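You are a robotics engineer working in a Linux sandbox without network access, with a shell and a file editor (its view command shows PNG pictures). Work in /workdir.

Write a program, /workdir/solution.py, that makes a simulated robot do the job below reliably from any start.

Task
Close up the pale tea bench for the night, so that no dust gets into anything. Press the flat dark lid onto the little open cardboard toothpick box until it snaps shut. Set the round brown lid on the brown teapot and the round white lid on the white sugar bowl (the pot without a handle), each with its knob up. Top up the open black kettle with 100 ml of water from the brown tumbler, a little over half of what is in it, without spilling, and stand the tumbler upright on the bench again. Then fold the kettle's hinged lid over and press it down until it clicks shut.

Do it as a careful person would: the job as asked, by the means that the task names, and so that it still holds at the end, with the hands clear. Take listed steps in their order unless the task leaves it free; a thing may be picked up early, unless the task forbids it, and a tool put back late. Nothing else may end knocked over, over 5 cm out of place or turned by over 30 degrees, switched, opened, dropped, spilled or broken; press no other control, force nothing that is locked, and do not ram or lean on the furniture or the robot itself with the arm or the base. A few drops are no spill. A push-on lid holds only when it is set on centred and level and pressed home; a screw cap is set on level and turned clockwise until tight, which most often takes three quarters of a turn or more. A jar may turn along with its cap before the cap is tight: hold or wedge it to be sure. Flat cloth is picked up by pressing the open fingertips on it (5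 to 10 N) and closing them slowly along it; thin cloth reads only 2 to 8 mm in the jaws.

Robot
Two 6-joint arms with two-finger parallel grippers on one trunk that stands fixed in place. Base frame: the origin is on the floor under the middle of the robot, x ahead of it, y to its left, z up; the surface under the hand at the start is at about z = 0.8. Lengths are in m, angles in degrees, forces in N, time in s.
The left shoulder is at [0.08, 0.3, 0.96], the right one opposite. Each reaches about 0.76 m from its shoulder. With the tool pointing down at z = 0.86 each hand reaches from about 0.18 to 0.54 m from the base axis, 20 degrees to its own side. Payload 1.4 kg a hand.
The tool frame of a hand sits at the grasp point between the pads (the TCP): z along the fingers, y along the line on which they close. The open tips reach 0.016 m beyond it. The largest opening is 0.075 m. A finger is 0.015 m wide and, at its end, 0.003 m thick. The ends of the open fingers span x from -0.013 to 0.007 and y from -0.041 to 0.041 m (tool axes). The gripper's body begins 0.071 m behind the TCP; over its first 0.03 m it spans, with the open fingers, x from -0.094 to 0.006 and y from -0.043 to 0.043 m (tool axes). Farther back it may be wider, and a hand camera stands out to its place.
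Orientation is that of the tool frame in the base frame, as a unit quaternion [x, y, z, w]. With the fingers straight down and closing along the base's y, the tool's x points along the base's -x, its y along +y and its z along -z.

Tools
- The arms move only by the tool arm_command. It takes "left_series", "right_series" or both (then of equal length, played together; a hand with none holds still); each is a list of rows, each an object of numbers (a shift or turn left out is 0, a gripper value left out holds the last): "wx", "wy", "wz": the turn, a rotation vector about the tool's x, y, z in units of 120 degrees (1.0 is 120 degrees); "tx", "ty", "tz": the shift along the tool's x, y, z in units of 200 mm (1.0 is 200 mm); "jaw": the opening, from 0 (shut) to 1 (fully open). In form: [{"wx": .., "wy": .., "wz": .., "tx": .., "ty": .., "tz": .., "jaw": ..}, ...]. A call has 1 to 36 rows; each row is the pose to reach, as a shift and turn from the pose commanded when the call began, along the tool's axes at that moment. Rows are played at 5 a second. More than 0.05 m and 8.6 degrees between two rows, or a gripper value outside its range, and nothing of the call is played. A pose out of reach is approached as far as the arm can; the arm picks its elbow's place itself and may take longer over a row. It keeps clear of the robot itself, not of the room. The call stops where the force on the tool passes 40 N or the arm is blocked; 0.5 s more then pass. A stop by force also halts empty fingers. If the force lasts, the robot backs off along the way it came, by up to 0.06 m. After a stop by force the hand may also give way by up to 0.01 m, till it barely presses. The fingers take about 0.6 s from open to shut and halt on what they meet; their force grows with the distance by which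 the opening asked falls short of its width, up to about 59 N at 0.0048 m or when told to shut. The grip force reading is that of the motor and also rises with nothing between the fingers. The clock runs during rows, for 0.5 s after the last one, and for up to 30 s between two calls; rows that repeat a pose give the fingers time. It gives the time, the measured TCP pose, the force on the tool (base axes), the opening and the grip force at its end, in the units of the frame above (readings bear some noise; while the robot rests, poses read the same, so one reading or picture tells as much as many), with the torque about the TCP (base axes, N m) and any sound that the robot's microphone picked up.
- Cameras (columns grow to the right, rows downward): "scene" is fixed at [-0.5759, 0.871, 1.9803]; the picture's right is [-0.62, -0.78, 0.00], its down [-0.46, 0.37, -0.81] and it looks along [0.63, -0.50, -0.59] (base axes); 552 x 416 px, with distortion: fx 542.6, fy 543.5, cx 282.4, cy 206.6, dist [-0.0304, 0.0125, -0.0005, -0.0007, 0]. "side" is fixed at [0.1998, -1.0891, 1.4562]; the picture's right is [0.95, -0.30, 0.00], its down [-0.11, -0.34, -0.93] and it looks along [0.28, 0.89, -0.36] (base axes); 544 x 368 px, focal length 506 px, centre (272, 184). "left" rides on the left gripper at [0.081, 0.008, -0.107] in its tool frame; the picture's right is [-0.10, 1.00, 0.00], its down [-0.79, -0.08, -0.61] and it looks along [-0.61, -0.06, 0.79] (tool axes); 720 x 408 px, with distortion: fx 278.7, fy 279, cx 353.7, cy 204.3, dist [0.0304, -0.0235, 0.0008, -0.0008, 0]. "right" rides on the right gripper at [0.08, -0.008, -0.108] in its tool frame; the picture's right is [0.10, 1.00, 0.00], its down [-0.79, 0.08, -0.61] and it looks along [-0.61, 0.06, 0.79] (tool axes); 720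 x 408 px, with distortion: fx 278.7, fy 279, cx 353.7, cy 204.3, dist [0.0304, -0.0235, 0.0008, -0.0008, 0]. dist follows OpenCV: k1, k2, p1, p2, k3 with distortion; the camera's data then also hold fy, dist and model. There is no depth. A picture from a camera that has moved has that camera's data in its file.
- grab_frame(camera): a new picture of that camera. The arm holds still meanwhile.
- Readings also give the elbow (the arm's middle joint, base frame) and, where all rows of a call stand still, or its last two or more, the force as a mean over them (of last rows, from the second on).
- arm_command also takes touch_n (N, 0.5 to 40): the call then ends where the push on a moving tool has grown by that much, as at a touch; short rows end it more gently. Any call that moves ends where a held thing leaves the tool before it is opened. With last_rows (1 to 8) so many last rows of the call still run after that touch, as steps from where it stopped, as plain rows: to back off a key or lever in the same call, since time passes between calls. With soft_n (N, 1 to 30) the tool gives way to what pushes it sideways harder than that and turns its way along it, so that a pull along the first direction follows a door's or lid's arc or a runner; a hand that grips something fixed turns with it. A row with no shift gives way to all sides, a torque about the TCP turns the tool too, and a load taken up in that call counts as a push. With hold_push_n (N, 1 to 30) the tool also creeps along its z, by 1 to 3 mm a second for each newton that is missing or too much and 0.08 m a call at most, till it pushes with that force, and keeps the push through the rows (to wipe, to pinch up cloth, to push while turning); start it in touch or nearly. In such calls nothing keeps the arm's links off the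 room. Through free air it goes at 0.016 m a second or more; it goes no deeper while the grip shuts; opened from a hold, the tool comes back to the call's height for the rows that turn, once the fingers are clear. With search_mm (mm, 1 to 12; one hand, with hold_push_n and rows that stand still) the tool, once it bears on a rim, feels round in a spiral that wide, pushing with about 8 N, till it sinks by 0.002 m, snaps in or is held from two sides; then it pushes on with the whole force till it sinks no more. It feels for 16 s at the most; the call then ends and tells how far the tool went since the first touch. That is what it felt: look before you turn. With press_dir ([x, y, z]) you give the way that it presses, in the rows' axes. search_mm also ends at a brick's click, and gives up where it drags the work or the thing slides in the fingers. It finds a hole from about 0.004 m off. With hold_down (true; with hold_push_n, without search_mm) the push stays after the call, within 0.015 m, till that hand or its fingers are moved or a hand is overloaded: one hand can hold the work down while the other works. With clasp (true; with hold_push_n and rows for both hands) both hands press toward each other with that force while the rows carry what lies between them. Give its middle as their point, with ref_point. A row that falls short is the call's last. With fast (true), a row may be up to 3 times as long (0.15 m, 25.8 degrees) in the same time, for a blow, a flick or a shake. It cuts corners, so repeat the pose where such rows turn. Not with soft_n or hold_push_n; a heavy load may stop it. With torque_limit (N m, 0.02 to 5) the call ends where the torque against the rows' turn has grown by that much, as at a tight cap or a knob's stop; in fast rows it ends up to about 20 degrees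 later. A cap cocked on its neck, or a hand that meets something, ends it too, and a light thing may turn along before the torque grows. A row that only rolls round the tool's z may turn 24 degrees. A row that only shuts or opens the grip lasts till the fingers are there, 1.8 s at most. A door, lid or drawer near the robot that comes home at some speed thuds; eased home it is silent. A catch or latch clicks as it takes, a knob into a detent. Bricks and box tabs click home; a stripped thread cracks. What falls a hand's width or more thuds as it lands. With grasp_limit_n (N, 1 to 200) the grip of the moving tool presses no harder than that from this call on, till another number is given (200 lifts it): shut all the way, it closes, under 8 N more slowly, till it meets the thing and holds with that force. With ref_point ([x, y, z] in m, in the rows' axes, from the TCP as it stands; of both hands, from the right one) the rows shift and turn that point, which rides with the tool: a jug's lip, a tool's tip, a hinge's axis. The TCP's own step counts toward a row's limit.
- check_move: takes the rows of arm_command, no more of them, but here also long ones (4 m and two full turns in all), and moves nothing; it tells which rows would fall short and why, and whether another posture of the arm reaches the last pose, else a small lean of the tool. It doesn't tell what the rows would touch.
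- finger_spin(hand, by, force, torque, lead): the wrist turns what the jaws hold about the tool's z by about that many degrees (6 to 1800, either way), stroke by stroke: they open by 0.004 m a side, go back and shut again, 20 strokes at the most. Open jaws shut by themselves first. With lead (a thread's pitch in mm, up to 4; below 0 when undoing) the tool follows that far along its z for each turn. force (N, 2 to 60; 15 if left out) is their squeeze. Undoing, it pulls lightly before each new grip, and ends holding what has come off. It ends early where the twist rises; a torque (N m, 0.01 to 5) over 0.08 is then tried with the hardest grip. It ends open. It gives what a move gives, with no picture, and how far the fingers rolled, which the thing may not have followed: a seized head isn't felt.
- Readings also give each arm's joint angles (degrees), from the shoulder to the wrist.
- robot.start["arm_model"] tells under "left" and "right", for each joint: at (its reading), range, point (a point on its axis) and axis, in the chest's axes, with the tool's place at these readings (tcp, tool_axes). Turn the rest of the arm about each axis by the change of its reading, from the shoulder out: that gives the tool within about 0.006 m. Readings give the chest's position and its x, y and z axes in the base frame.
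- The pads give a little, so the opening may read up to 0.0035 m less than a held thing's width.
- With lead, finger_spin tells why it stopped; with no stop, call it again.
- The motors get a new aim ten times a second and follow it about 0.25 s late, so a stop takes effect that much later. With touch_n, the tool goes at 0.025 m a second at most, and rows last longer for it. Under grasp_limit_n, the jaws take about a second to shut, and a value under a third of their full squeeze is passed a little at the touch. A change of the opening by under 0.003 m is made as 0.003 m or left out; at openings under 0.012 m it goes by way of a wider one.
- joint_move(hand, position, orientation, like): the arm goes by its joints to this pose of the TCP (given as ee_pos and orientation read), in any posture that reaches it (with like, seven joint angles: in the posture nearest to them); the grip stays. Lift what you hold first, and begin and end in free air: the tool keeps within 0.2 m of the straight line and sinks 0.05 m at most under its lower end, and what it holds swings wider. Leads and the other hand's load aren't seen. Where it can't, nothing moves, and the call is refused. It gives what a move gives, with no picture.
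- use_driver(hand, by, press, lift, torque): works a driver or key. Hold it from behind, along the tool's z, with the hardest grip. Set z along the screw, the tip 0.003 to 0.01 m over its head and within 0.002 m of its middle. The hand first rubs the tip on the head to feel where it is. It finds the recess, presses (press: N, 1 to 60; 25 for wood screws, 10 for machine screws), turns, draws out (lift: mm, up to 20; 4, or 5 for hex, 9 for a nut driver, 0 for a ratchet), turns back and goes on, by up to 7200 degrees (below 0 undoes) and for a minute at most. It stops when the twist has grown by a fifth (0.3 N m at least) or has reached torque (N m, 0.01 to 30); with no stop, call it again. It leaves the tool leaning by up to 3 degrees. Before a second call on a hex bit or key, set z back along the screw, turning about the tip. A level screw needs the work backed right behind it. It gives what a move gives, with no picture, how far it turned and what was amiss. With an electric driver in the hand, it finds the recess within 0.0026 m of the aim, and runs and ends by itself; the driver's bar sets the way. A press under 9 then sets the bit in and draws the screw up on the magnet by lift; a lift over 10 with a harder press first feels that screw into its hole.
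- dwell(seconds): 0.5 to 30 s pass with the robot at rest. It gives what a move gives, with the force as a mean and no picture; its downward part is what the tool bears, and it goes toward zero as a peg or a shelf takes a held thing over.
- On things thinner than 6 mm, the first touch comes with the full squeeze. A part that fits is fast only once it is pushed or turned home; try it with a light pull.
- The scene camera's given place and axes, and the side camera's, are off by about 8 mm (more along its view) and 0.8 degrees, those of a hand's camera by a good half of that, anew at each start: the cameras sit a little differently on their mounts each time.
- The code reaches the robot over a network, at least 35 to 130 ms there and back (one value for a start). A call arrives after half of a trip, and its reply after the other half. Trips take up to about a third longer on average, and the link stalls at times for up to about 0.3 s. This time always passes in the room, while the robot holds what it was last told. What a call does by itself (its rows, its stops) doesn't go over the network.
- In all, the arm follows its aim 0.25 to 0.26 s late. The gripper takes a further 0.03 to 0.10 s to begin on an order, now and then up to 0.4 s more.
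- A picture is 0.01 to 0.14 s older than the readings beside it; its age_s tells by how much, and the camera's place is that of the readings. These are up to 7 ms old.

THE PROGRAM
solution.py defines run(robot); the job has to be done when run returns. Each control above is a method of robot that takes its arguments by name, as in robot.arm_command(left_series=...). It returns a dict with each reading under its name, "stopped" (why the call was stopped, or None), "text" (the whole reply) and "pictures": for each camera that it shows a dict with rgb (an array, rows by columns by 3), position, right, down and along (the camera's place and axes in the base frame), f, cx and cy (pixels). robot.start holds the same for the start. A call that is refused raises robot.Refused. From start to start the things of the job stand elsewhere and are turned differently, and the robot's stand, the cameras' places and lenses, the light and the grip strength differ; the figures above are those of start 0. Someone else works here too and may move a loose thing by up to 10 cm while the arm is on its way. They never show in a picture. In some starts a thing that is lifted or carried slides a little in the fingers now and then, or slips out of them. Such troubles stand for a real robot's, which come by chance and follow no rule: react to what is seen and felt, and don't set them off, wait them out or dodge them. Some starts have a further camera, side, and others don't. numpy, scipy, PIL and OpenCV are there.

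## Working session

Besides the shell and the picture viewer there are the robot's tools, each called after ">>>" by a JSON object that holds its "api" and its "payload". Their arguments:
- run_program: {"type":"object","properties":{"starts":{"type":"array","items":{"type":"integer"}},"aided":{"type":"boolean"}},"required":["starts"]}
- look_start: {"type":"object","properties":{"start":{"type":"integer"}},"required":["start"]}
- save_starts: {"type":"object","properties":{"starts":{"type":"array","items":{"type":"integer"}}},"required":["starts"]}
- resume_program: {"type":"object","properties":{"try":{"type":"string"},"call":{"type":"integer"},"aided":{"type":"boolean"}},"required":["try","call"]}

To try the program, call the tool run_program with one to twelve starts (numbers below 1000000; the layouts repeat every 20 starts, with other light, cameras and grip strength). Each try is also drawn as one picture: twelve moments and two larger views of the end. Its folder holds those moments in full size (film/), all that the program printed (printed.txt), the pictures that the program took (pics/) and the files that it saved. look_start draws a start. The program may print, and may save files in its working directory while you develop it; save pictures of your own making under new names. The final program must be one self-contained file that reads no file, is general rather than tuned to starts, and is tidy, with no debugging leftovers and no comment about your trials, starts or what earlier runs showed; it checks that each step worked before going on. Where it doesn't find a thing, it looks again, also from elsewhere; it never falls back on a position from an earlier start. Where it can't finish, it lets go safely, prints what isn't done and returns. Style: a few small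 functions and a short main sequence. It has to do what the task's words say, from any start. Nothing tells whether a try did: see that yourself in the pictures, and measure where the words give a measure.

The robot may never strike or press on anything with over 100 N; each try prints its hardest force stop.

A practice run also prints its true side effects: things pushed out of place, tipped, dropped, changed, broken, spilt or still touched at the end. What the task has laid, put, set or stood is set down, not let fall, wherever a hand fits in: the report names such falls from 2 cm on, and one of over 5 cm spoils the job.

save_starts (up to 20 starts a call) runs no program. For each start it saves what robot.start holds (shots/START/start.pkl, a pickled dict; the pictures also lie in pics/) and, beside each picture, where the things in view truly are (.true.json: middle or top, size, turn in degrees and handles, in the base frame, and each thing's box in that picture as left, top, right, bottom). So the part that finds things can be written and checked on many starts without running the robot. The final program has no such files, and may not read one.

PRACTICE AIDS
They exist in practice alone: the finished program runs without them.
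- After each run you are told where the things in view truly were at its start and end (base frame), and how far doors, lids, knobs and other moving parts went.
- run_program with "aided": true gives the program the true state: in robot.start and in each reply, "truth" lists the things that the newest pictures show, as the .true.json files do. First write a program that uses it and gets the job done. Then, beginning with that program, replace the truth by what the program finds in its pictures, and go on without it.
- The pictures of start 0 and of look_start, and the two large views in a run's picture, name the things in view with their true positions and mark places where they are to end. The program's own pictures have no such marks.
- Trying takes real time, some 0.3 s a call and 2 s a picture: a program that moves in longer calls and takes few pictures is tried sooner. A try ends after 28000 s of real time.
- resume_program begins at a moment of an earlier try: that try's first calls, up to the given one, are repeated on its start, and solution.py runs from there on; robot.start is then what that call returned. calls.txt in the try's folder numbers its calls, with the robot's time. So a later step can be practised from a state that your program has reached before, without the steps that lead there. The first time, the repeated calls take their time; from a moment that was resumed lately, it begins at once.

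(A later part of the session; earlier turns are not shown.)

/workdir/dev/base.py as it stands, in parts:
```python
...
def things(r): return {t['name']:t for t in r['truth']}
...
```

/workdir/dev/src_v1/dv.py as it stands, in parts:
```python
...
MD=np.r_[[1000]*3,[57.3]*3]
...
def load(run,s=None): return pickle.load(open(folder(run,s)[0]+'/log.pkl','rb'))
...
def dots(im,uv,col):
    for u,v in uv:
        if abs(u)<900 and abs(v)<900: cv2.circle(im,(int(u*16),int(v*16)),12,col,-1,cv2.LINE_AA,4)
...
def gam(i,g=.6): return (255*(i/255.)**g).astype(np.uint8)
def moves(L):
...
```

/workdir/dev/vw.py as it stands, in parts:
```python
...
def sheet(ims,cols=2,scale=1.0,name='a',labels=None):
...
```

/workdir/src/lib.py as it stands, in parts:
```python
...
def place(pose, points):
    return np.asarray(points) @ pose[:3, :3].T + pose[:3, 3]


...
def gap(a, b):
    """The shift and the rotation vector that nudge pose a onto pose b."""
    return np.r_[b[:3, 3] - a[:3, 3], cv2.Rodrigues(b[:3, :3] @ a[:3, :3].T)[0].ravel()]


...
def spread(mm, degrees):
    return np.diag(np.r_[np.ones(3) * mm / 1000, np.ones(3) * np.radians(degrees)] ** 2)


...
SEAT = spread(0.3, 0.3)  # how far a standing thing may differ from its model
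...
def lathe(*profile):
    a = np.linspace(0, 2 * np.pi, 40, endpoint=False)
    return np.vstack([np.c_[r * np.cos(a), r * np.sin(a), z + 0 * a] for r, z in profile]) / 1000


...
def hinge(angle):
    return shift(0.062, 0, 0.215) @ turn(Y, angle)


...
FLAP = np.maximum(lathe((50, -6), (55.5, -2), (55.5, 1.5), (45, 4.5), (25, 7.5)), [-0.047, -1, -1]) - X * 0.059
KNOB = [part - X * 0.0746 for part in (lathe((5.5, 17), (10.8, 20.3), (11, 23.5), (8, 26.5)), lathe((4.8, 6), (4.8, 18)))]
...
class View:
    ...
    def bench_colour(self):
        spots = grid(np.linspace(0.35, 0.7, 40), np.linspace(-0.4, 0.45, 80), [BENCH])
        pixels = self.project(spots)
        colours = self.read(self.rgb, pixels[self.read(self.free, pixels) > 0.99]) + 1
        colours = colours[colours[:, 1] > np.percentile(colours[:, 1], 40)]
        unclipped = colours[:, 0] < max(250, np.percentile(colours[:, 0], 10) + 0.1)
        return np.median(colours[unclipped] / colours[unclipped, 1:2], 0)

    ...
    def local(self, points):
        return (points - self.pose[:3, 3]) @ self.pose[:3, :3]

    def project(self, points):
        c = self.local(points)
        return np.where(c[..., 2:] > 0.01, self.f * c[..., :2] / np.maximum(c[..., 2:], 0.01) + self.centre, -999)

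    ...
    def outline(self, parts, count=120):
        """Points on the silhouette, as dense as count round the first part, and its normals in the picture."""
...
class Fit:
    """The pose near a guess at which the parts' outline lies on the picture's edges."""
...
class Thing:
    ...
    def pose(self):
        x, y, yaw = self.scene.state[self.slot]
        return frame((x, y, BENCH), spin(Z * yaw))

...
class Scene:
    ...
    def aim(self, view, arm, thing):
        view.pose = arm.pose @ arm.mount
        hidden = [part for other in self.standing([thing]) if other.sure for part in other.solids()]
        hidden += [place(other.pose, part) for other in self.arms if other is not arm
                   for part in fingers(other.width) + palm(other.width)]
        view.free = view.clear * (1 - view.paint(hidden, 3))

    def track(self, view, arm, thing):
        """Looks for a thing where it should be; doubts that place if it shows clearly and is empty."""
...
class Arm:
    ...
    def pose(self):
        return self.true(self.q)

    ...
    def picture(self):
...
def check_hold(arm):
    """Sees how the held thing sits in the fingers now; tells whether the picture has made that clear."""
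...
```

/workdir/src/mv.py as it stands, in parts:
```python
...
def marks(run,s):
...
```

View /workdir/view/a.png

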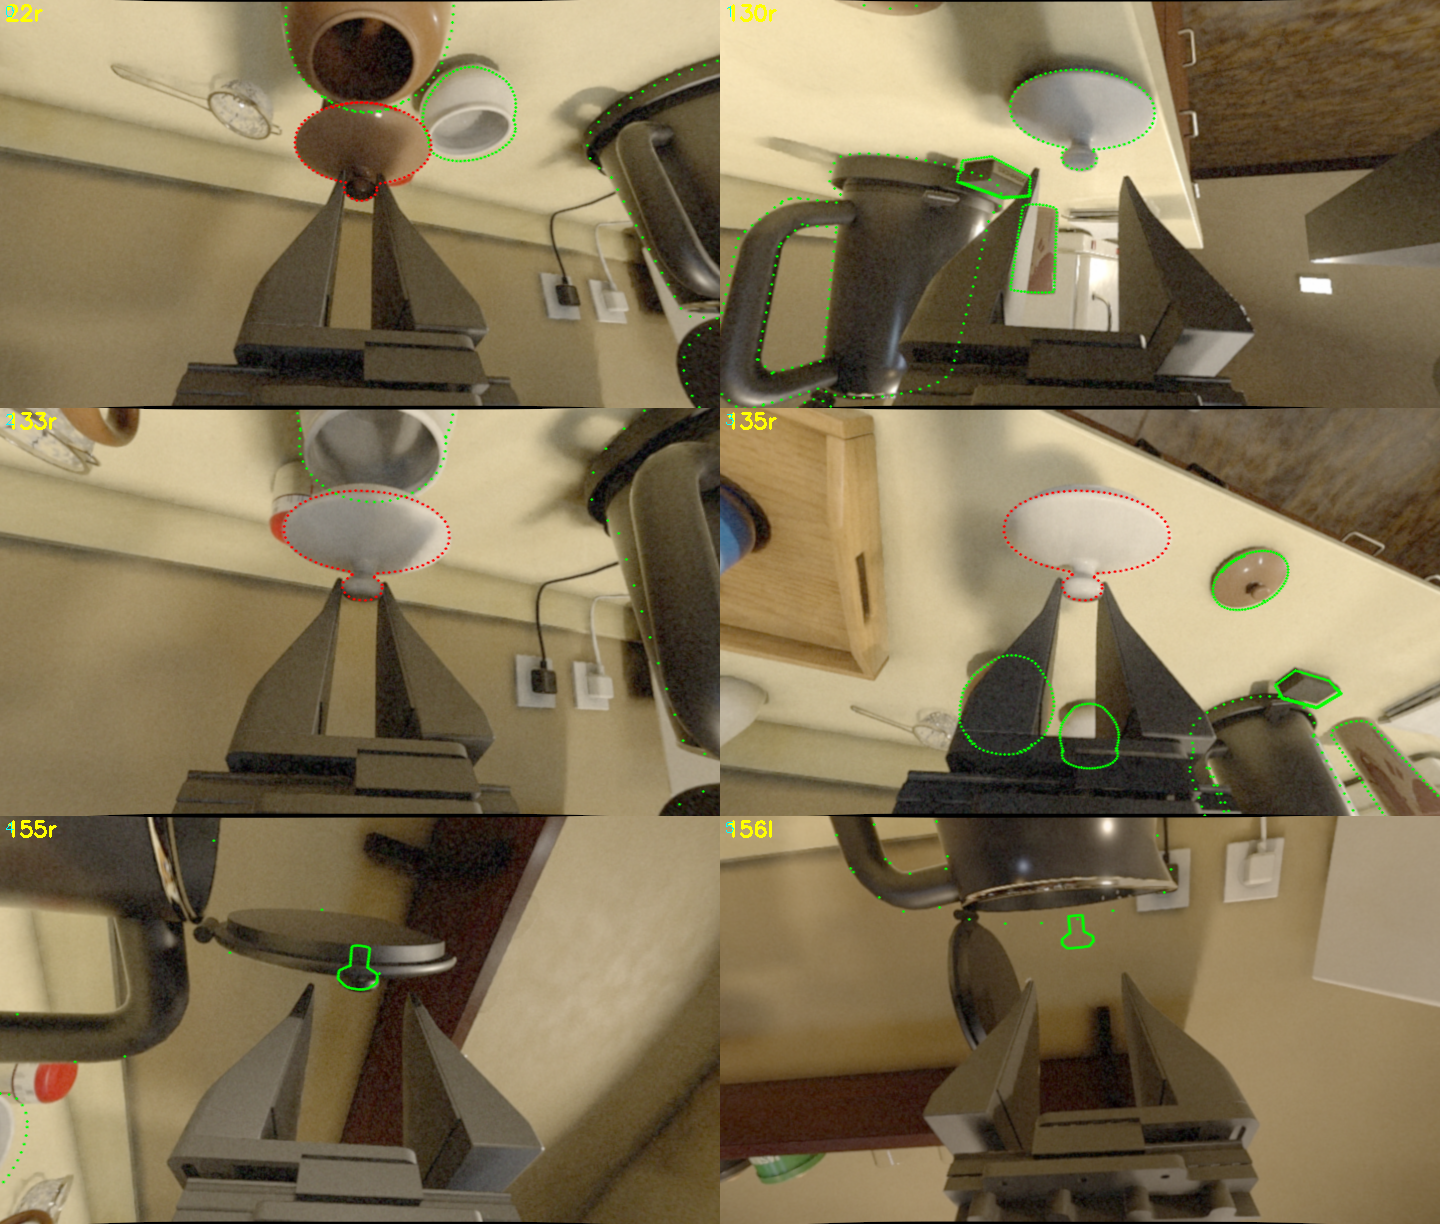

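```bash
cd /workdir/src; cat > t15.py <<'E'
from mv import *
import lib
_F=lib.Fit.good
def good(s,*a):
    r=_F(s,*a); print('   q%.2f sh%.2f st%.1f'%(s.quality,s.shown,s.strain),s.step*MD,r); return r
lib.Fit.good=good
ims=[]
for n,sc,a,T in marks(17,0):
    if a.bench_colour is None: a.picture(); print(a.bench_colour)
    if n in(22,130,133,135,155):
        v=a.picture(); print(n)
        if n==135: check_hold(a)
        else: sc.track(v,a,{22:sc.things['teapot'],130:sc.things['sugar lid'],133:sc.things['sugar bowl'],155:sc.knob}[n])
        if n in(130,133,135):
            r=v.rgb[...,2]/a.bench_colour[2]/(v.grey+3)
            ims+=[np.clip(x,0,255).astype('u1')[:220,220:500] for x in(v.rgb,v.cues['white']*1.5+60,(r-1)*400+60)]
sheet(ims,3,1.6)
print(T['brown teapot'],T['teapot lid'])
E
python3 t15.py
```

```text
[1.2 1.  0.6]
[1.2 1.  0.6]
22
   q0.92 sh0.36 st0.7 [-0.4 -2.4 -1.1 -0.1  0.   0.1] False
130
   q0.76 sh1.00 st2.0 [-0.9  0.7  1.5  0.2 -0.2  0. ] True
133
   q0.65 sh0.31 st0.4 [-0.2  0.7  0.   0.   0.  -0. ] False
135
   q0.64 sh0.89 st1.7 [-0.1  0.2 -0.4 -0.9 -0.   0.7] False
   q0.66 sh0.89 st0.8 [-0.3  0.1  1.  -1.7  0.1  1.4] False
   q0.66 sh0.89 st0.8 [-0.3  0.1  1.  -1.7  0.1  1.4] False
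155
   q0.74 sh0.39 st0.7 [-0.7 -0.7  0.1  0.1 -0.1 -0.3] False
{'name': 'brown teapot', 'centre': [0.592, -0.22, 0.847], 'size': [0.202, 0.112, 0.095], 'yaw': -1.0, 'tilt': 0, 'foot_top_z': [0.8, 0.895], 'handles': [[0.689, -0.221, 0.855]]} {'name': 'teapot lid', 'centre': [0.362, -0.039, 0.816], 'size': [0.069, 0.069, 0.032], 'yaw': -90.0, 'tilt': 0, 'foot_top_z': [0.8, 0.832], 'handles': [[0.362, -0.039, 0.829]]}
```

View /workdir/view/a.png

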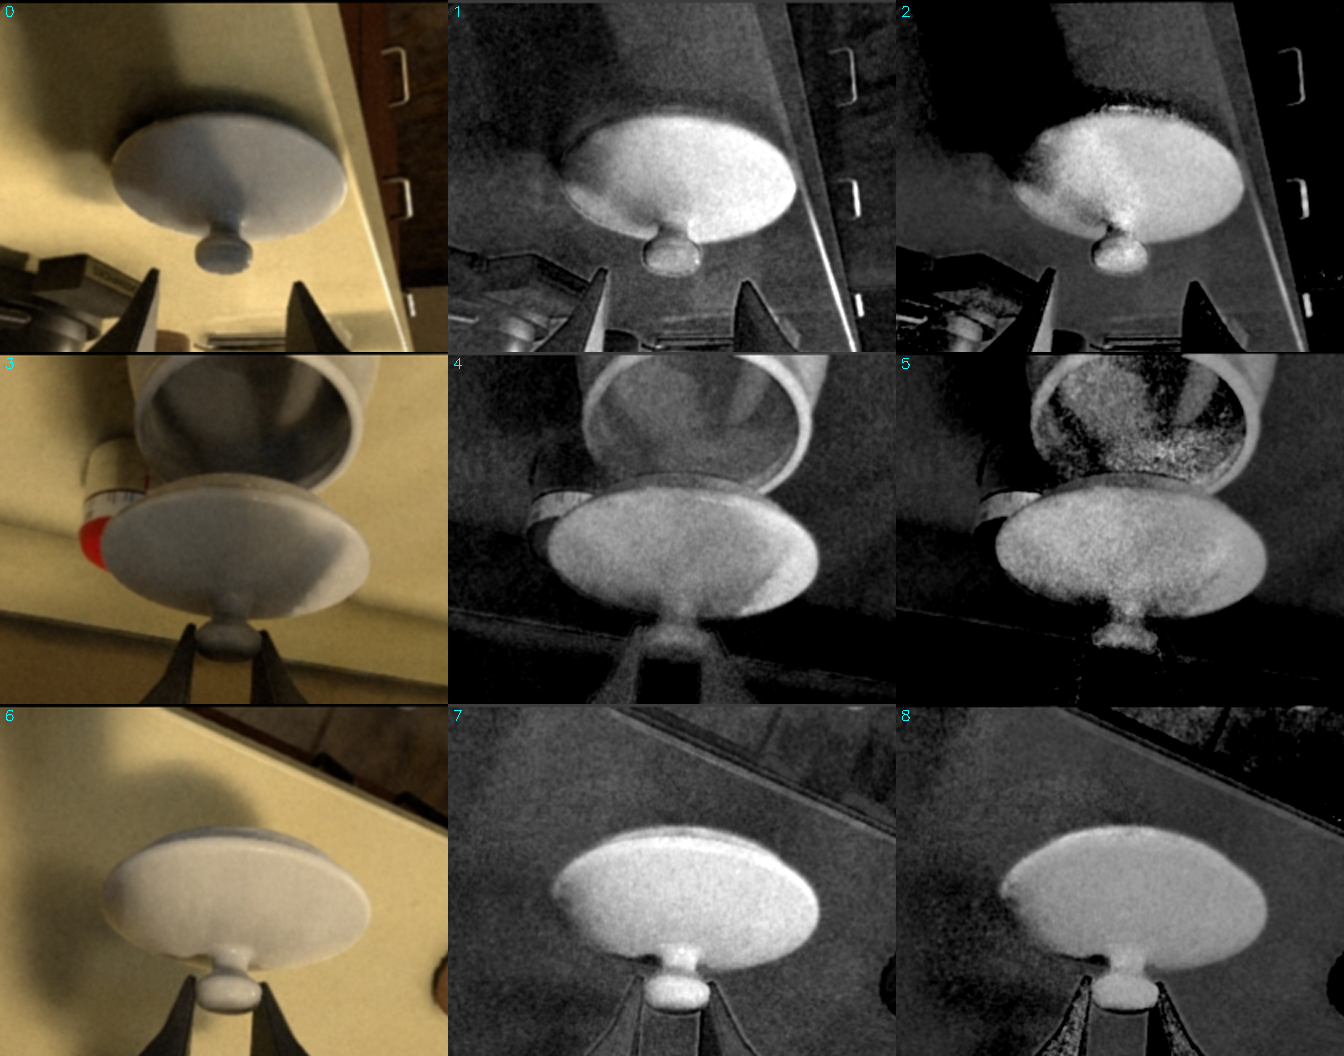

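```bash
cd /workdir/src; cat > t16.py <<'E'
from mv import *
import lib
ims=[]; np.set_printoptions(precision=2)
acc={}
for n,sc,a,T in marks(17,0):
    if a.bench_colour is None: a.picture()
    if n>160: break
    v=a.picture()
    if n in(133,135,137):
        v.pose=a.mount; v.free=v.unladen; o=[]
        for r in(31,32,33,34,35):
            f=Fit(v,a.load+[place(a.held,lathe((r,0),(r,7.7)))],'white',.3,np.eye(4),spread(1.5,1)); o.append(f.quality)
        print(n,'plug',np.array(o)); continue
    if n<30 or n==133:
      for name,z,rs in(('teapot',93.5,np.arange(26,33,.5)),('sugar bowl',65.5,np.arange(32,38,.5))):
        t=sc.things[name]
        if not t.stands: continue
        link=sc.link(a,t,t.pose[:3,3]); prior=link@sc.cov@link.T+SEAT; sc.aim(v,a,t)
        d=norm(v.local(t.pose[:3,3]))
        if d>.45: continue
        F=[Fit(v,[lathe((r,z))],'dark',.2,t.pose,prior) for r in rs]
        if F[0].shown>.4: print(n,name,'%.2f sh%.2f'%(d,F[0].shown),np.array([f.quality for f in F]))
    if n in(154,155,157,158):
        im=gam(np.clip(v.rgb,0,255),.45); P=[place(sc.things['kettle'].pose@hinge(82),p) for p in [FLAP,lathe((48,-12),(48,0))-X*.059]+KNOB]
        dots(im,v.project(v.outline(P,70)[0]),(0,255,0)); ims.append(im[40:240,150:500])
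sheet(ims,2,2)
E
python3 t16.py
```

```text
13 sugar bowl 0.43 sh1.00 [0.74 0.74 0.76 0.78 0.76 0.75 0.7  0.66 0.63 0.57 0.53 0.48]
14 sugar bowl 0.43 sh1.00 [0.83 0.85 0.86 0.88 0.87 0.86 0.84 0.76 0.71 0.66 0.61 0.56]
16 sugar bowl 0.43 sh1.00 [0.68 0.7  0.7  0.71 0.72 0.72 0.68 0.62 0.58 0.54 0.52 0.49]
17 sugar bowl 0.43 sh1.00 [0.77 0.78 0.79 0.81 0.81 0.81 0.81 0.77 0.74 0.69 0.67 0.63]
18 sugar bowl 0.41 sh1.00 [0.71 0.7  0.69 0.69 0.67 0.66 0.64 0.62 0.6  0.58 0.56 0.54]
19 teapot 0.27 sh0.78 [0.32 0.29 0.28 0.26 0.26 0.27 0.22 0.19 0.98 0.99 0.99 0.99 0.98 0.97]
19 sugar bowl 0.34 sh0.93 [0.59 0.7  0.83 0.92 0.97 0.99 1.   0.99 0.97 0.93 0.85 0.77]
20 teapot 0.27 sh0.79 [0.19 0.23 0.22 0.21 0.22 0.24 0.28 0.32 0.97 0.98 0.98 0.97 0.97 0.95]
20 sugar bowl 0.34 sh0.93 [0.6  0.7  0.84 0.92 0.97 0.99 1.   1.   0.98 0.93 0.86 0.78]
22 teapot 0.27 sh0.81 [0.33 0.28 0.18 0.2  0.22 0.24 0.23 0.97 0.98 0.98 0.99 0.98 0.98 0.96]
22 sugar bowl 0.34 sh0.94 [0.55 0.74 0.83 0.91 0.97 0.99 1.   1.   0.99 0.94 0.88 0.8 ]
25 teapot 0.27 sh0.88 [0.31 0.33 0.33 0.36 0.37 0.42 0.9  0.92 0.95 0.95 0.96 0.96 0.95 0.93]
25 sugar bowl 0.34 sh1.00 [0.57 0.7  0.83 0.92 0.98 1.   1.   0.99 0.94 0.87 0.79 0.72]
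26 teapot 0.27 sh0.85 [0.34 0.34 0.36 0.38 0.38 0.79 0.88 0.93 0.94 0.96 0.97 0.97 0.96 0.38]
26 sugar bowl 0.34 sh1.00 [0.58 0.67 0.81 0.91 0.97 1.   1.   0.99 0.96 0.89 0.8  0.71]
28 teapot 0.27 sh0.77 [0.23 0.23 0.23 0.29 0.78 0.88 0.93 0.96 0.97 0.97 0.97 0.96 0.95 0.93]
28 sugar bowl 0.34 sh0.96 [0.56 0.7  0.82 0.9  0.97 0.99 1.   1.   0.98 0.92 0.83 0.74]
133 plug [0.68 0.71 0.74 0.67 0.55]
135 plug [0.58 0.69 0.56 0.48 0.44]
137 plug [0.58 0.72 0.65 0.57 0.55]
```

View /workdir/view/a.png

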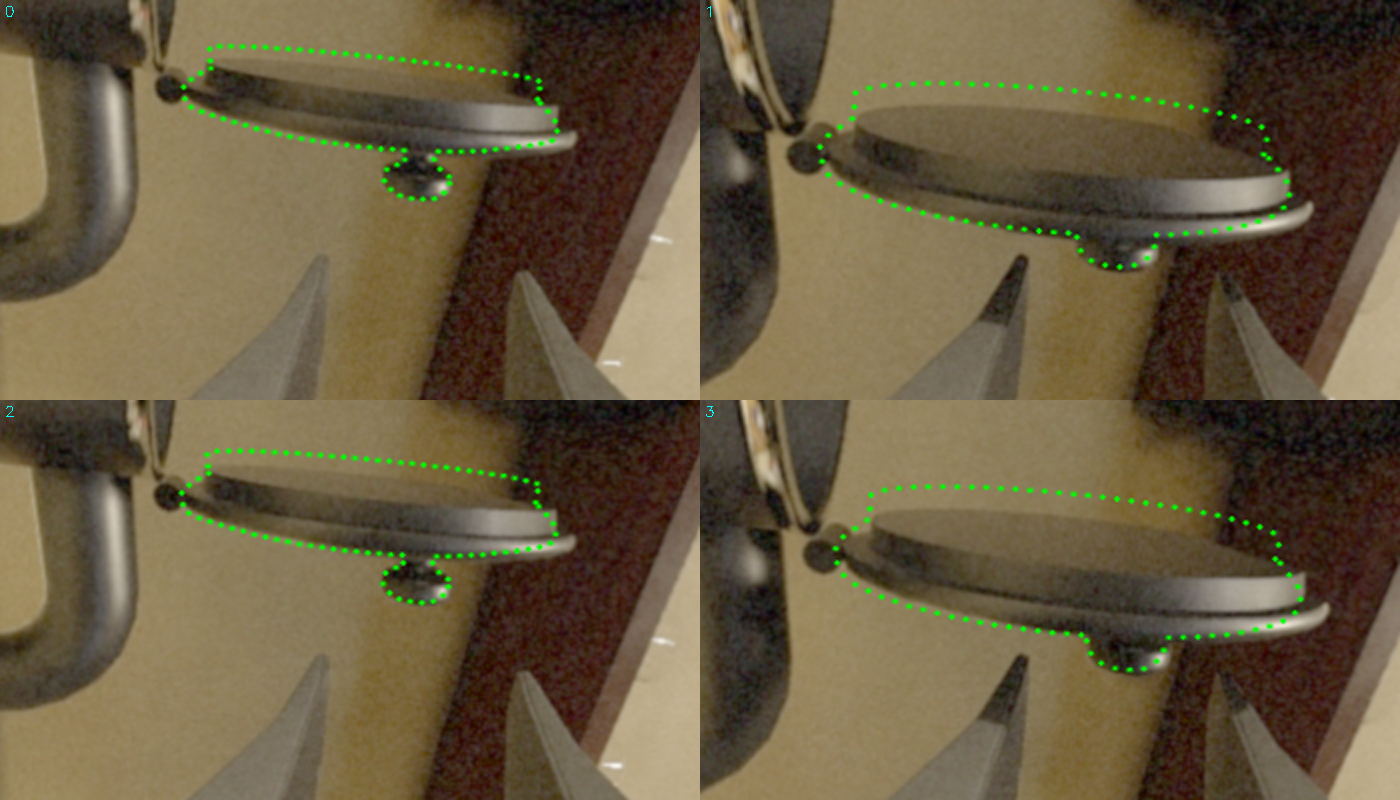

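```bash
cd /workdir/src; cat > tr.py <<'E'
"tr.py run start [names]: changes of the truth through a run"
from dv import *
L=load(*sys.argv[1:3]); last={}; n=0; p=0; held=None
for name,kw,q in L:
    if name=='mark': held=q['thing']; continue
    n+=name!='start'; p+=name=='grab_frame'
    for t in q.get('truth',[]) or []:
        k=t['name']; v=np.r_[np.array(t['centre'])*1000,t.get('yaw',0),t.get('tilt',0)]
        if len(sys.argv)>3 and not any(s in k for s in sys.argv[3:]): continue
        if k in last and np.abs(v-last[k]).max()>.5: print(n,'p%d'%p,k,v,v-last[k])
        last[k]=v
E
python3 tr.py 17 0 kettle tumbler empty; python3 - <<'E'
from dv import *
for n,a,kw,q in moves(load(17,0)):
    if 440<n<449 or 505<n<540: print(n,a.side[0],len(kw[a.side+'_series']),(a.reading[:3,3]*1000),(gap(a.reading,a.command)*MD),a.force,'%.1f'%(a.width*1000))
E
```

```text
441 r 2 [326.8  69.  866.8] [ 0.7  3.6 -0.6  0.5 -0.1  0.1] [-2.8 -4.4  0.1] 40.5
442 r 1 [329.4  72.1 869.4] [ 0.2  3.4  0.3  0.3 -0.2  0.2] [-2.9 -4.5  0.1] 40.5
444 r 3 [334.   85.  855.8] [ 2.   3.8 -0.8  0.1 -0.5 -0. ] [-3.1 -4.2  1.2] 40.5
445 r 1 [335.2  86.2 854.6] [ 2.6  2.8 -1.2 -0.  -0.6 -0.2] [-2.3 -3.6  1.2] 40.5
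446 r 4 [337.6  88.2 856.7] [ 0.2  0.8 -3.3 -0.2  0.1  0.3] [-0.8 -2.2  1.3] 18.4
447 r 3 [337.6  88.3 856.8] [ 1.1  2.  -1.   0.2 -0.1  0.3] [-1.5 -2.9 -0.2] 18.4
448 r 4 [335.9  85.7 874.9] [ 2.6  4.2 11.2  1.2 -0.9  0.1] [ 1.5  2.6 -3.3] 18.4
506 l 1 [512.9 323.5 912. ] [ 3.   1.5 -0.3  0.4 -0.1 -0.4] [-3.5 -0.1  1.3] 74.8
507 l 4 [513.7 324.4 913. ] [ 2.2  0.6 -1.3  0.1  0.1 -0.2] [-3.5  0.2  1.1] 65.1
508 l 3 [515.3 324.9 915.1] [10.7  1.1 24.7 -0.6 -5.1  0.8] [-1.6  0.1 -4.5] 65.1
509 l 3 [513.3 325.3 938.8] [ 9.   0.4 28.5 -0.7 -5.5  0.7] [-0.4  0.4 -6. ] 65.1
511 l 16 [ 505.5  325.5 1124.7] [ 1.1  1.9 31.6 -0.9 -5.8  0.8] [ 1.4  0.7 -6.6] 65.1
512 l 36 [ 595.9  246.9 1117.7] [ 6.5  0.7 30.3  0.5 -6.  -0.5] [-5.7 -0.4 -7.1] 65.1
513 l 11 [ 615.7  231.7 1104.4] [ 7.  -0.1 28.6  0.4 -5.7 -0.8] [-6.   0.7 -5.1] 65.1
515 l 6 [ 608.7  222.  1092.7] [ 3.5 -1.7 39.1  0.8 -7.2 -0.7] [11.4  0.4  1.2] 65.1
516 l 6 [ 595.9  212.  1102.8] [ 2.5 -2.9 41.5  0.3 -7.5 -0.4] [ 3.4 -0.2 -3.4] 65.1
517 l 6 [ 593.1  205.1 1102.9] [ 1.1 -1.7 41.7 -0.1 -7.8 -0.2] [ 5.9 -0.3 -0.5] 65.1
519 l 4 [ 589.1  203.6 1102.1] [ 1.3 -1.5 40.9  0.1 -7.4 -0.3] [ 9.3 -0.5  0.2] 65.1
520 l 3 [ 588.8  202.5 1101.8] [ 0.6 -1.  39.7  0.2 -7.1 -0. ] [ 5.1  0.1 -0.8] 65.1
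521 l 2 [ 587.4  202.7 1102.5] [ 0.2 -1.5 36.6  0.1 -6.7 -0.1] [ 8.9 -0.5 -0.9] 65.1
523 l 1 [ 587.   201.6 1100.8] [-0.3 -1.3 34.8  0.2 -6.2 -0.1] [ 6.5 -0.8 -1.6] 65.1
524 l 1 [ 585.9  201.5 1101. ] [-0.3 -1.4 32.4  0.1 -5.9 -0.2] [ 6.2 -1.2 -1.1] 65.1
525 l 1 [ 585.7  201.2 1098.8] [-0.4 -1.5 32.   0.  -5.6 -0.3] [ 5.5 -1.   0.2] 65.1
526 l 1 [ 585.5  201.1 1098.8] [-0.7 -1.5 31.4  0.1 -5.5 -0.3] [ 2.7 -0.3 -1.2] 65.1
527 l 1 [ 585.5  201.1 1098.7] [-1.1 -1.6 30.9  0.2 -5.5 -0.3] [ 3.9 -0.5 -1.4] 65.1
528 l 1 [ 585.   200.8 1099.1] [-0.9 -1.3 30.1  0.2 -5.3 -0.2] [ 4.9 -0.2  0.2] 65.1
529 l 1 [ 584.7  201.1 1098.1] [-0.4 -1.4 30.2  0.  -5.3 -0.1] [ 5.2 -1.2 -0.1] 65.1
530 l 16 [ 608.5  228.9 1114.6] [ 5.5  0.5 19.4 -0.2 -3.4 -0.3] [-9.2 -1.6 -5.8] 65.1
531 l 36 [ 531.9  313.1 1117.3] [ 0.9 -0.2 24.4 -0.5 -4.2  0.5] [ 0.9  0.7 -6.7] 65.1
532 l 11 [ 513.   323.9 1136.7] [ 2.8  0.7 14.9 -0.5 -3.4  0.7] [-2.9  1.1 -4.4] 65.1
533 l 16 [523.2 303.9 958.5] [ 5.  -0.7  9.5 -0.3 -2.5  0.4] [-1.8  1.5 -1.1] 65.1
535 l 4 [516.2 304.7 927.3] [ 4.2 -1.7  7.5 -0.4 -2.6  0.3] [0.7 0.4 0.7] 65.1
536 l 1 [512.8 303.9 923.9] [ 5.4 -1.6  9.2 -0.4 -2.6  0.3] [ 0.1 -0.1  0.3] 65.1
537 l 1 [512.8 304.1 923.9] [ 6.4 -1.7 11.  -0.4 -2.5  0.4] [-1.5 -0.7 -1.7] 65.1
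538 l 1 [512.9 303.9 923.9] [ 7.3 -1.6 12.8 -0.4 -2.5  0.4] [-1.7  1.5 -1.4] 65.1
539 l 1 [513.9 303.7 923.9] [ 7.3 -1.3 14.6 -0.6 -3.2  0.5] [-3.4  1.8 -2.1] 65.1Traceback (most recent call last):
  File "/workdir/src/tr.py", line 8, in <module>
    k=t['name']; v=np.r_[np.array(t['centre'])*1000,t.get('yaw',0),t.get('tilt',0)]
                                  ~^^^^^^^^^^
KeyError: 'centre'
```

```bash
cd /workdir/src; sed -i "s/        k=t\['name'\]; v=/        if 'centre' not in t: continue\n        k=t['name']; v=/" tr.py; python3 tr.py 17 0 kettle tumbler empty; python3 - <<'E'
from dv import *
last={}
for n,a,kw,q in moves(load(17,0)):
    rows=kw[a.side+'_series']; l=last.get(a.side)
    if l and 'jaw' in rows[0] and n>20: print(n,a.side[0],'prev rows',l[3],'lag',l[1][:3],'moved',(gap(l[0],a.reading)*MD)[:3],'w %.0f->%.0f'%(l[2]*1000,a.width*1000))
    last[a.side]=(a.reading,gap(a.reading,a.command)*MD,a.width,len(rows))
E
```

```text
27 p8 empty toothpick box [465. 153. 810. -89.   0.] [ 32. -62.   0.   2.   0.]
51 p16 empty toothpick box [467. 153. 810. -89.   0.] [2. 0. 0. 0. 0.]
52 p16 kettle switch [493. 112. 838.   0.   0.] [ 0. -1.  0.  0.  0.]
54 p16 kettle switch [494. 112. 838.   0.   0.] [1. 0. 0. 0. 0.]
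55 p16 kettle [590. 136. 914. -90.   0.] [ 0. -1.  0.  0.  0.]
56 p16 empty toothpick box [468. 153. 810. -89.   0.] [1. 0. 0. 0. 0.]
57 p16 empty toothpick box [468. 153. 810. -89.   1.] [0. 0. 0. 0. 1.]
58 p16 empty toothpick box [468. 153. 810. -89.   0.] [ 0.  0.  0.  0. -1.]
58 p16 kettle lid [ 591.  114. 1072.    0.    0.] [ 0. -1.  0.  0.  0.]
58 p16 kettle switch [494. 111. 838.   0.   0.] [ 0. -1.  0.  0.  0.]
59 p16 kettle [590. 136. 914. -89.   0.] [0. 0. 0. 1. 0.]
507 p146 smoked tumbler [530. 330. 865.  89.   0.] [ 0.  0.  0. -1.  0.]
508 p146 smoked tumbler [531. 330. 865.  89.   0.] [1. 0. 0. 0. 0.]
509 p146 smoked tumbler [528. 330. 889.  89.   1.] [-3.  0. 24.  0.  1.]
511 p147 smoked tumbler [ 517.  332. 1075.   89.    1.] [-11.   2. 186.   0.   0.]
512 p147 smoked tumbler [ 611.  262. 1072.    8.   36.] [ 94. -70.  -3. -81.  35.]
513 p147 smoked tumbler [ 632.  247. 1062.   -8.   42.] [ 21. -15. -10. -16.   6.]
515 p148 smoked tumbler [ 627.  242. 1050.  -11.   47.] [ -5.  -5. -12.  -3.   5.]
516 p148 smoked tumbler [ 618.  234. 1062.  -15.   55.] [-9. -8. 12. -4.  8.]
517 p148 smoked tumbler [ 618.  229. 1064.  -19.   62.] [ 0. -5.  2. -4.  7.]
519 p149 smoked tumbler [ 616.  228. 1065.  -22.   66.] [-2. -1.  1. -3.  4.]
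520 p149 smoked tumbler [ 616.  227. 1066.  -24.   69.] [ 0. -1.  1. -2.  3.]
521 p149 smoked tumbler [ 616.  228. 1067.  -26.   71.] [ 0.  1.  1. -2.  2.]
522 p150 smoked tumbler [ 616.  228. 1068.  -26.   72.] [0. 0. 1. 0. 1.]
523 p150 smoked tumbler [ 616.  227. 1066.  -27.   73.] [ 0. -1. -2. -1.  1.]
524 p150 smoked tumbler [ 615.  227. 1067.  -28.   74.] [-1.  0.  1. -1.  1.]
525 p150 smoked tumbler [ 615.  227. 1065.  -28.   75.] [ 0.  0. -2.  0.  1.]
528 p150 smoked tumbler [ 615.  227. 1066.  -29.   75.] [ 0.  0.  1. -1.  0.]
529 p150 smoked tumbler [ 614.  227. 1065.  -29.   75.] [-1.  0. -1.  0.  0.]
530 p150 smoked tumbler [ 626.  244. 1073.   -9.   43.] [ 12.  17.   8.  20. -32.]
531 p150 smoked tumbler [ 544.  323. 1067.   76.    7.] [-82.  79.  -6.  85. -36.]
532 p150 smoked tumbler [ 525.  331. 1088.   89.    0.] [-19.   8.  21.  13.  -7.]
533 p150 smoked tumbler [540. 313. 911.  90.   1.] [  15.  -18. -177.    1.    1.]
534 p151 smoked tumbler [540. 312. 911.  90.   1.] [ 0. -1.  0.  0.  0.]
535 p151 smoked tumbler [532. 313. 879.  90.   0.] [ -8.   1. -32.   0.  -1.]
536 p151 smoked tumbler [529. 313. 876.  89.   0.] [-3.  0. -3. -1.  0.]
537 p151 smoked tumbler [529. 312. 876.  89.   0.] [ 0. -1.  0.  0.  0.]
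539 p151 smoked tumbler [529. 312. 876.  89.   1.] [0. 0. 0. 0. 1.]
540 p151 smoked tumbler [532. 312. 878.  89.   0.] [ 3.  0.  2.  0. -1.]
542 p151 smoked tumbler [530. 312. 876.  89.   0.] [-2.  0. -2.  0.  0.]
544 p151 smoked tumbler [531. 312. 874.  89.   1.] [ 1.  0. -2.  0.  1.]
545 p151 smoked tumbler [530. 312. 867.  89.   0.] [-1.  0. -7.  0. -1.]
546 p151 smoked tumbler [532. 312. 865.  89.   1.] [ 2.  0. -2.  0.  1.]
549 p151 smoked tumbler [533. 312. 865.  89.   0.] [ 1.  0.  0.  0. -1.]
21 l prev rows 11 lag [ 0.4 -0.5  0.8] moved [0.  0.1 0.2] w 75->75
29 l prev rows 1 lag [ 1.5 -0.9 -0.1] moved [0.4 0.1 0.5] w 75->62
58 l prev rows 4 lag [ 0.   0.1 -0.2] moved [-0.7  5.  -0.7] w 62->74
61 r prev rows 11 lag [0.3 0.3 1.1] moved [-0.4  0.2  0.2] w 75->39
74 r prev rows 1 lag [1.2 1.3 3.2] moved [0.1 0.1 0.2] w 39->15
137 r prev rows 10 lag [-2.4 -1.4 -1.2] moved [ 0.  -0.2  0. ] w 15->15
154 r prev rows 4 lag [-0.1 -0.1 -0.6] moved [ 0.1 -0.1 -0.1] w 15->40
158 r prev rows 15 lag [ 0.6 -0.   1.6] moved [ 0.1 -0.4  0.4] w 40->40
167 r prev rows 1 lag [2.7 3.1 0.5] moved [1.4 1.8 0.9] w 40->14
232 r prev rows 10 lag [-2.1 -0.5 -1.2] moved [ 0.   0.  -0.1] w 14->14
243 r prev rows 4 lag [-0.4 -0.3 -0.9] moved [0.2 0.2 0. ] w 14->40
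247 r prev rows 15 lag [ 0.3 -0.   3.6] moved [ 0.2 -1.   0.5] w 40->40
256 r prev rows 1 lag [ 2.6  3.1 -1. ] moved [1.5 1.1 0.4] w 40->14
319 r prev rows 10 lag [-1.  -1.5 -1. ] moved [-0.3  0.1 -0.4] w 14->14
331 r prev rows 4 lag [ 0.1 -0.6 -0.9] moved [ 0.   0.  -0.1] w 14->40
335 r prev rows 15 lag [ 0.7 -1.6  1.8] moved [ 0.2 -0.2  0.3] w 40->40
343 r prev rows 1 lag [ 3.2  1.1 -1.4] moved [ 0.9  0.7 -0.3] w 40->14
409 r prev rows 10 lag [-1.7  1.2 -0.1] moved [0. 0. 0.] w 14->14
424 r prev rows 4 lag [-0.1 -0.5 -1.1] moved [0.3 0.3 0.1] w 14->40
428 r prev rows 15 lag [ 0.2 -2.5  3.6] moved [ 0.2 -0.1  0.4] w 40->40
437 r prev rows 22 lag [ 0.6 -1.2  3.2] moved [ 0.2 -0.1  0.4] w 40->40
446 r prev rows 1 lag [ 2.6  2.8 -1.2] moved [2.4 2.  2.1] w 40->18
461 r prev rows 6 lag [-1.3 -1.9  0.1] moved [0. 0. 0.] w 18->18
473 r prev rows 4 lag [ 0.4 -0.3 -0.8] moved [ 0.1 -0.1 -0.1] w 18->40
477 r prev rows 21 lag [ 1.1 -1.2  2.8] moved [ 0.2 -0.1  0.5] w 40->40
486 r prev rows 22 lag [ 0.9 -1.1  2.6] moved [ 0.1 -0.1  0.3] w 40->40
495 l prev rows 10 lag [-1.4 -0.2 -0.7] moved [-2.1  0.4 -0.9] w 75->75
498 l prev rows 25 lag [ 2.4 -2.1 -0.6] moved [ 0.  -0.1  0.2] w 75->75
507 l prev rows 1 lag [ 3.   1.5 -0.3] moved [0.8 0.9 1. ] w 75->65
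549 l prev rows 4 lag [0.1 0.7 0. ] moved [0.  0.4 0. ] w 65->75
552 l prev rows 7 lag [-2.1 -0.1  1.4] moved [ 0.   0.  -0.1] w 75->75
556 r prev rows 22 lag [ 0.5 -1.2  3. ] moved [ 0.3 -0.7  2.3] w 40->45
565 l prev rows 25 lag [-2.4 -0.2 -0.7] moved [-0.6  0.3  0.3] w 75->45
571 r prev rows 32 lag [-2.2 -1.1 -0.5] moved [-0.4 -0.3 -0.5] w 45->45
581 l prev rows 16 lag [-2.8 -0.2 -1.2] moved [-0.7  0.1 -0.6] w 45->45
```

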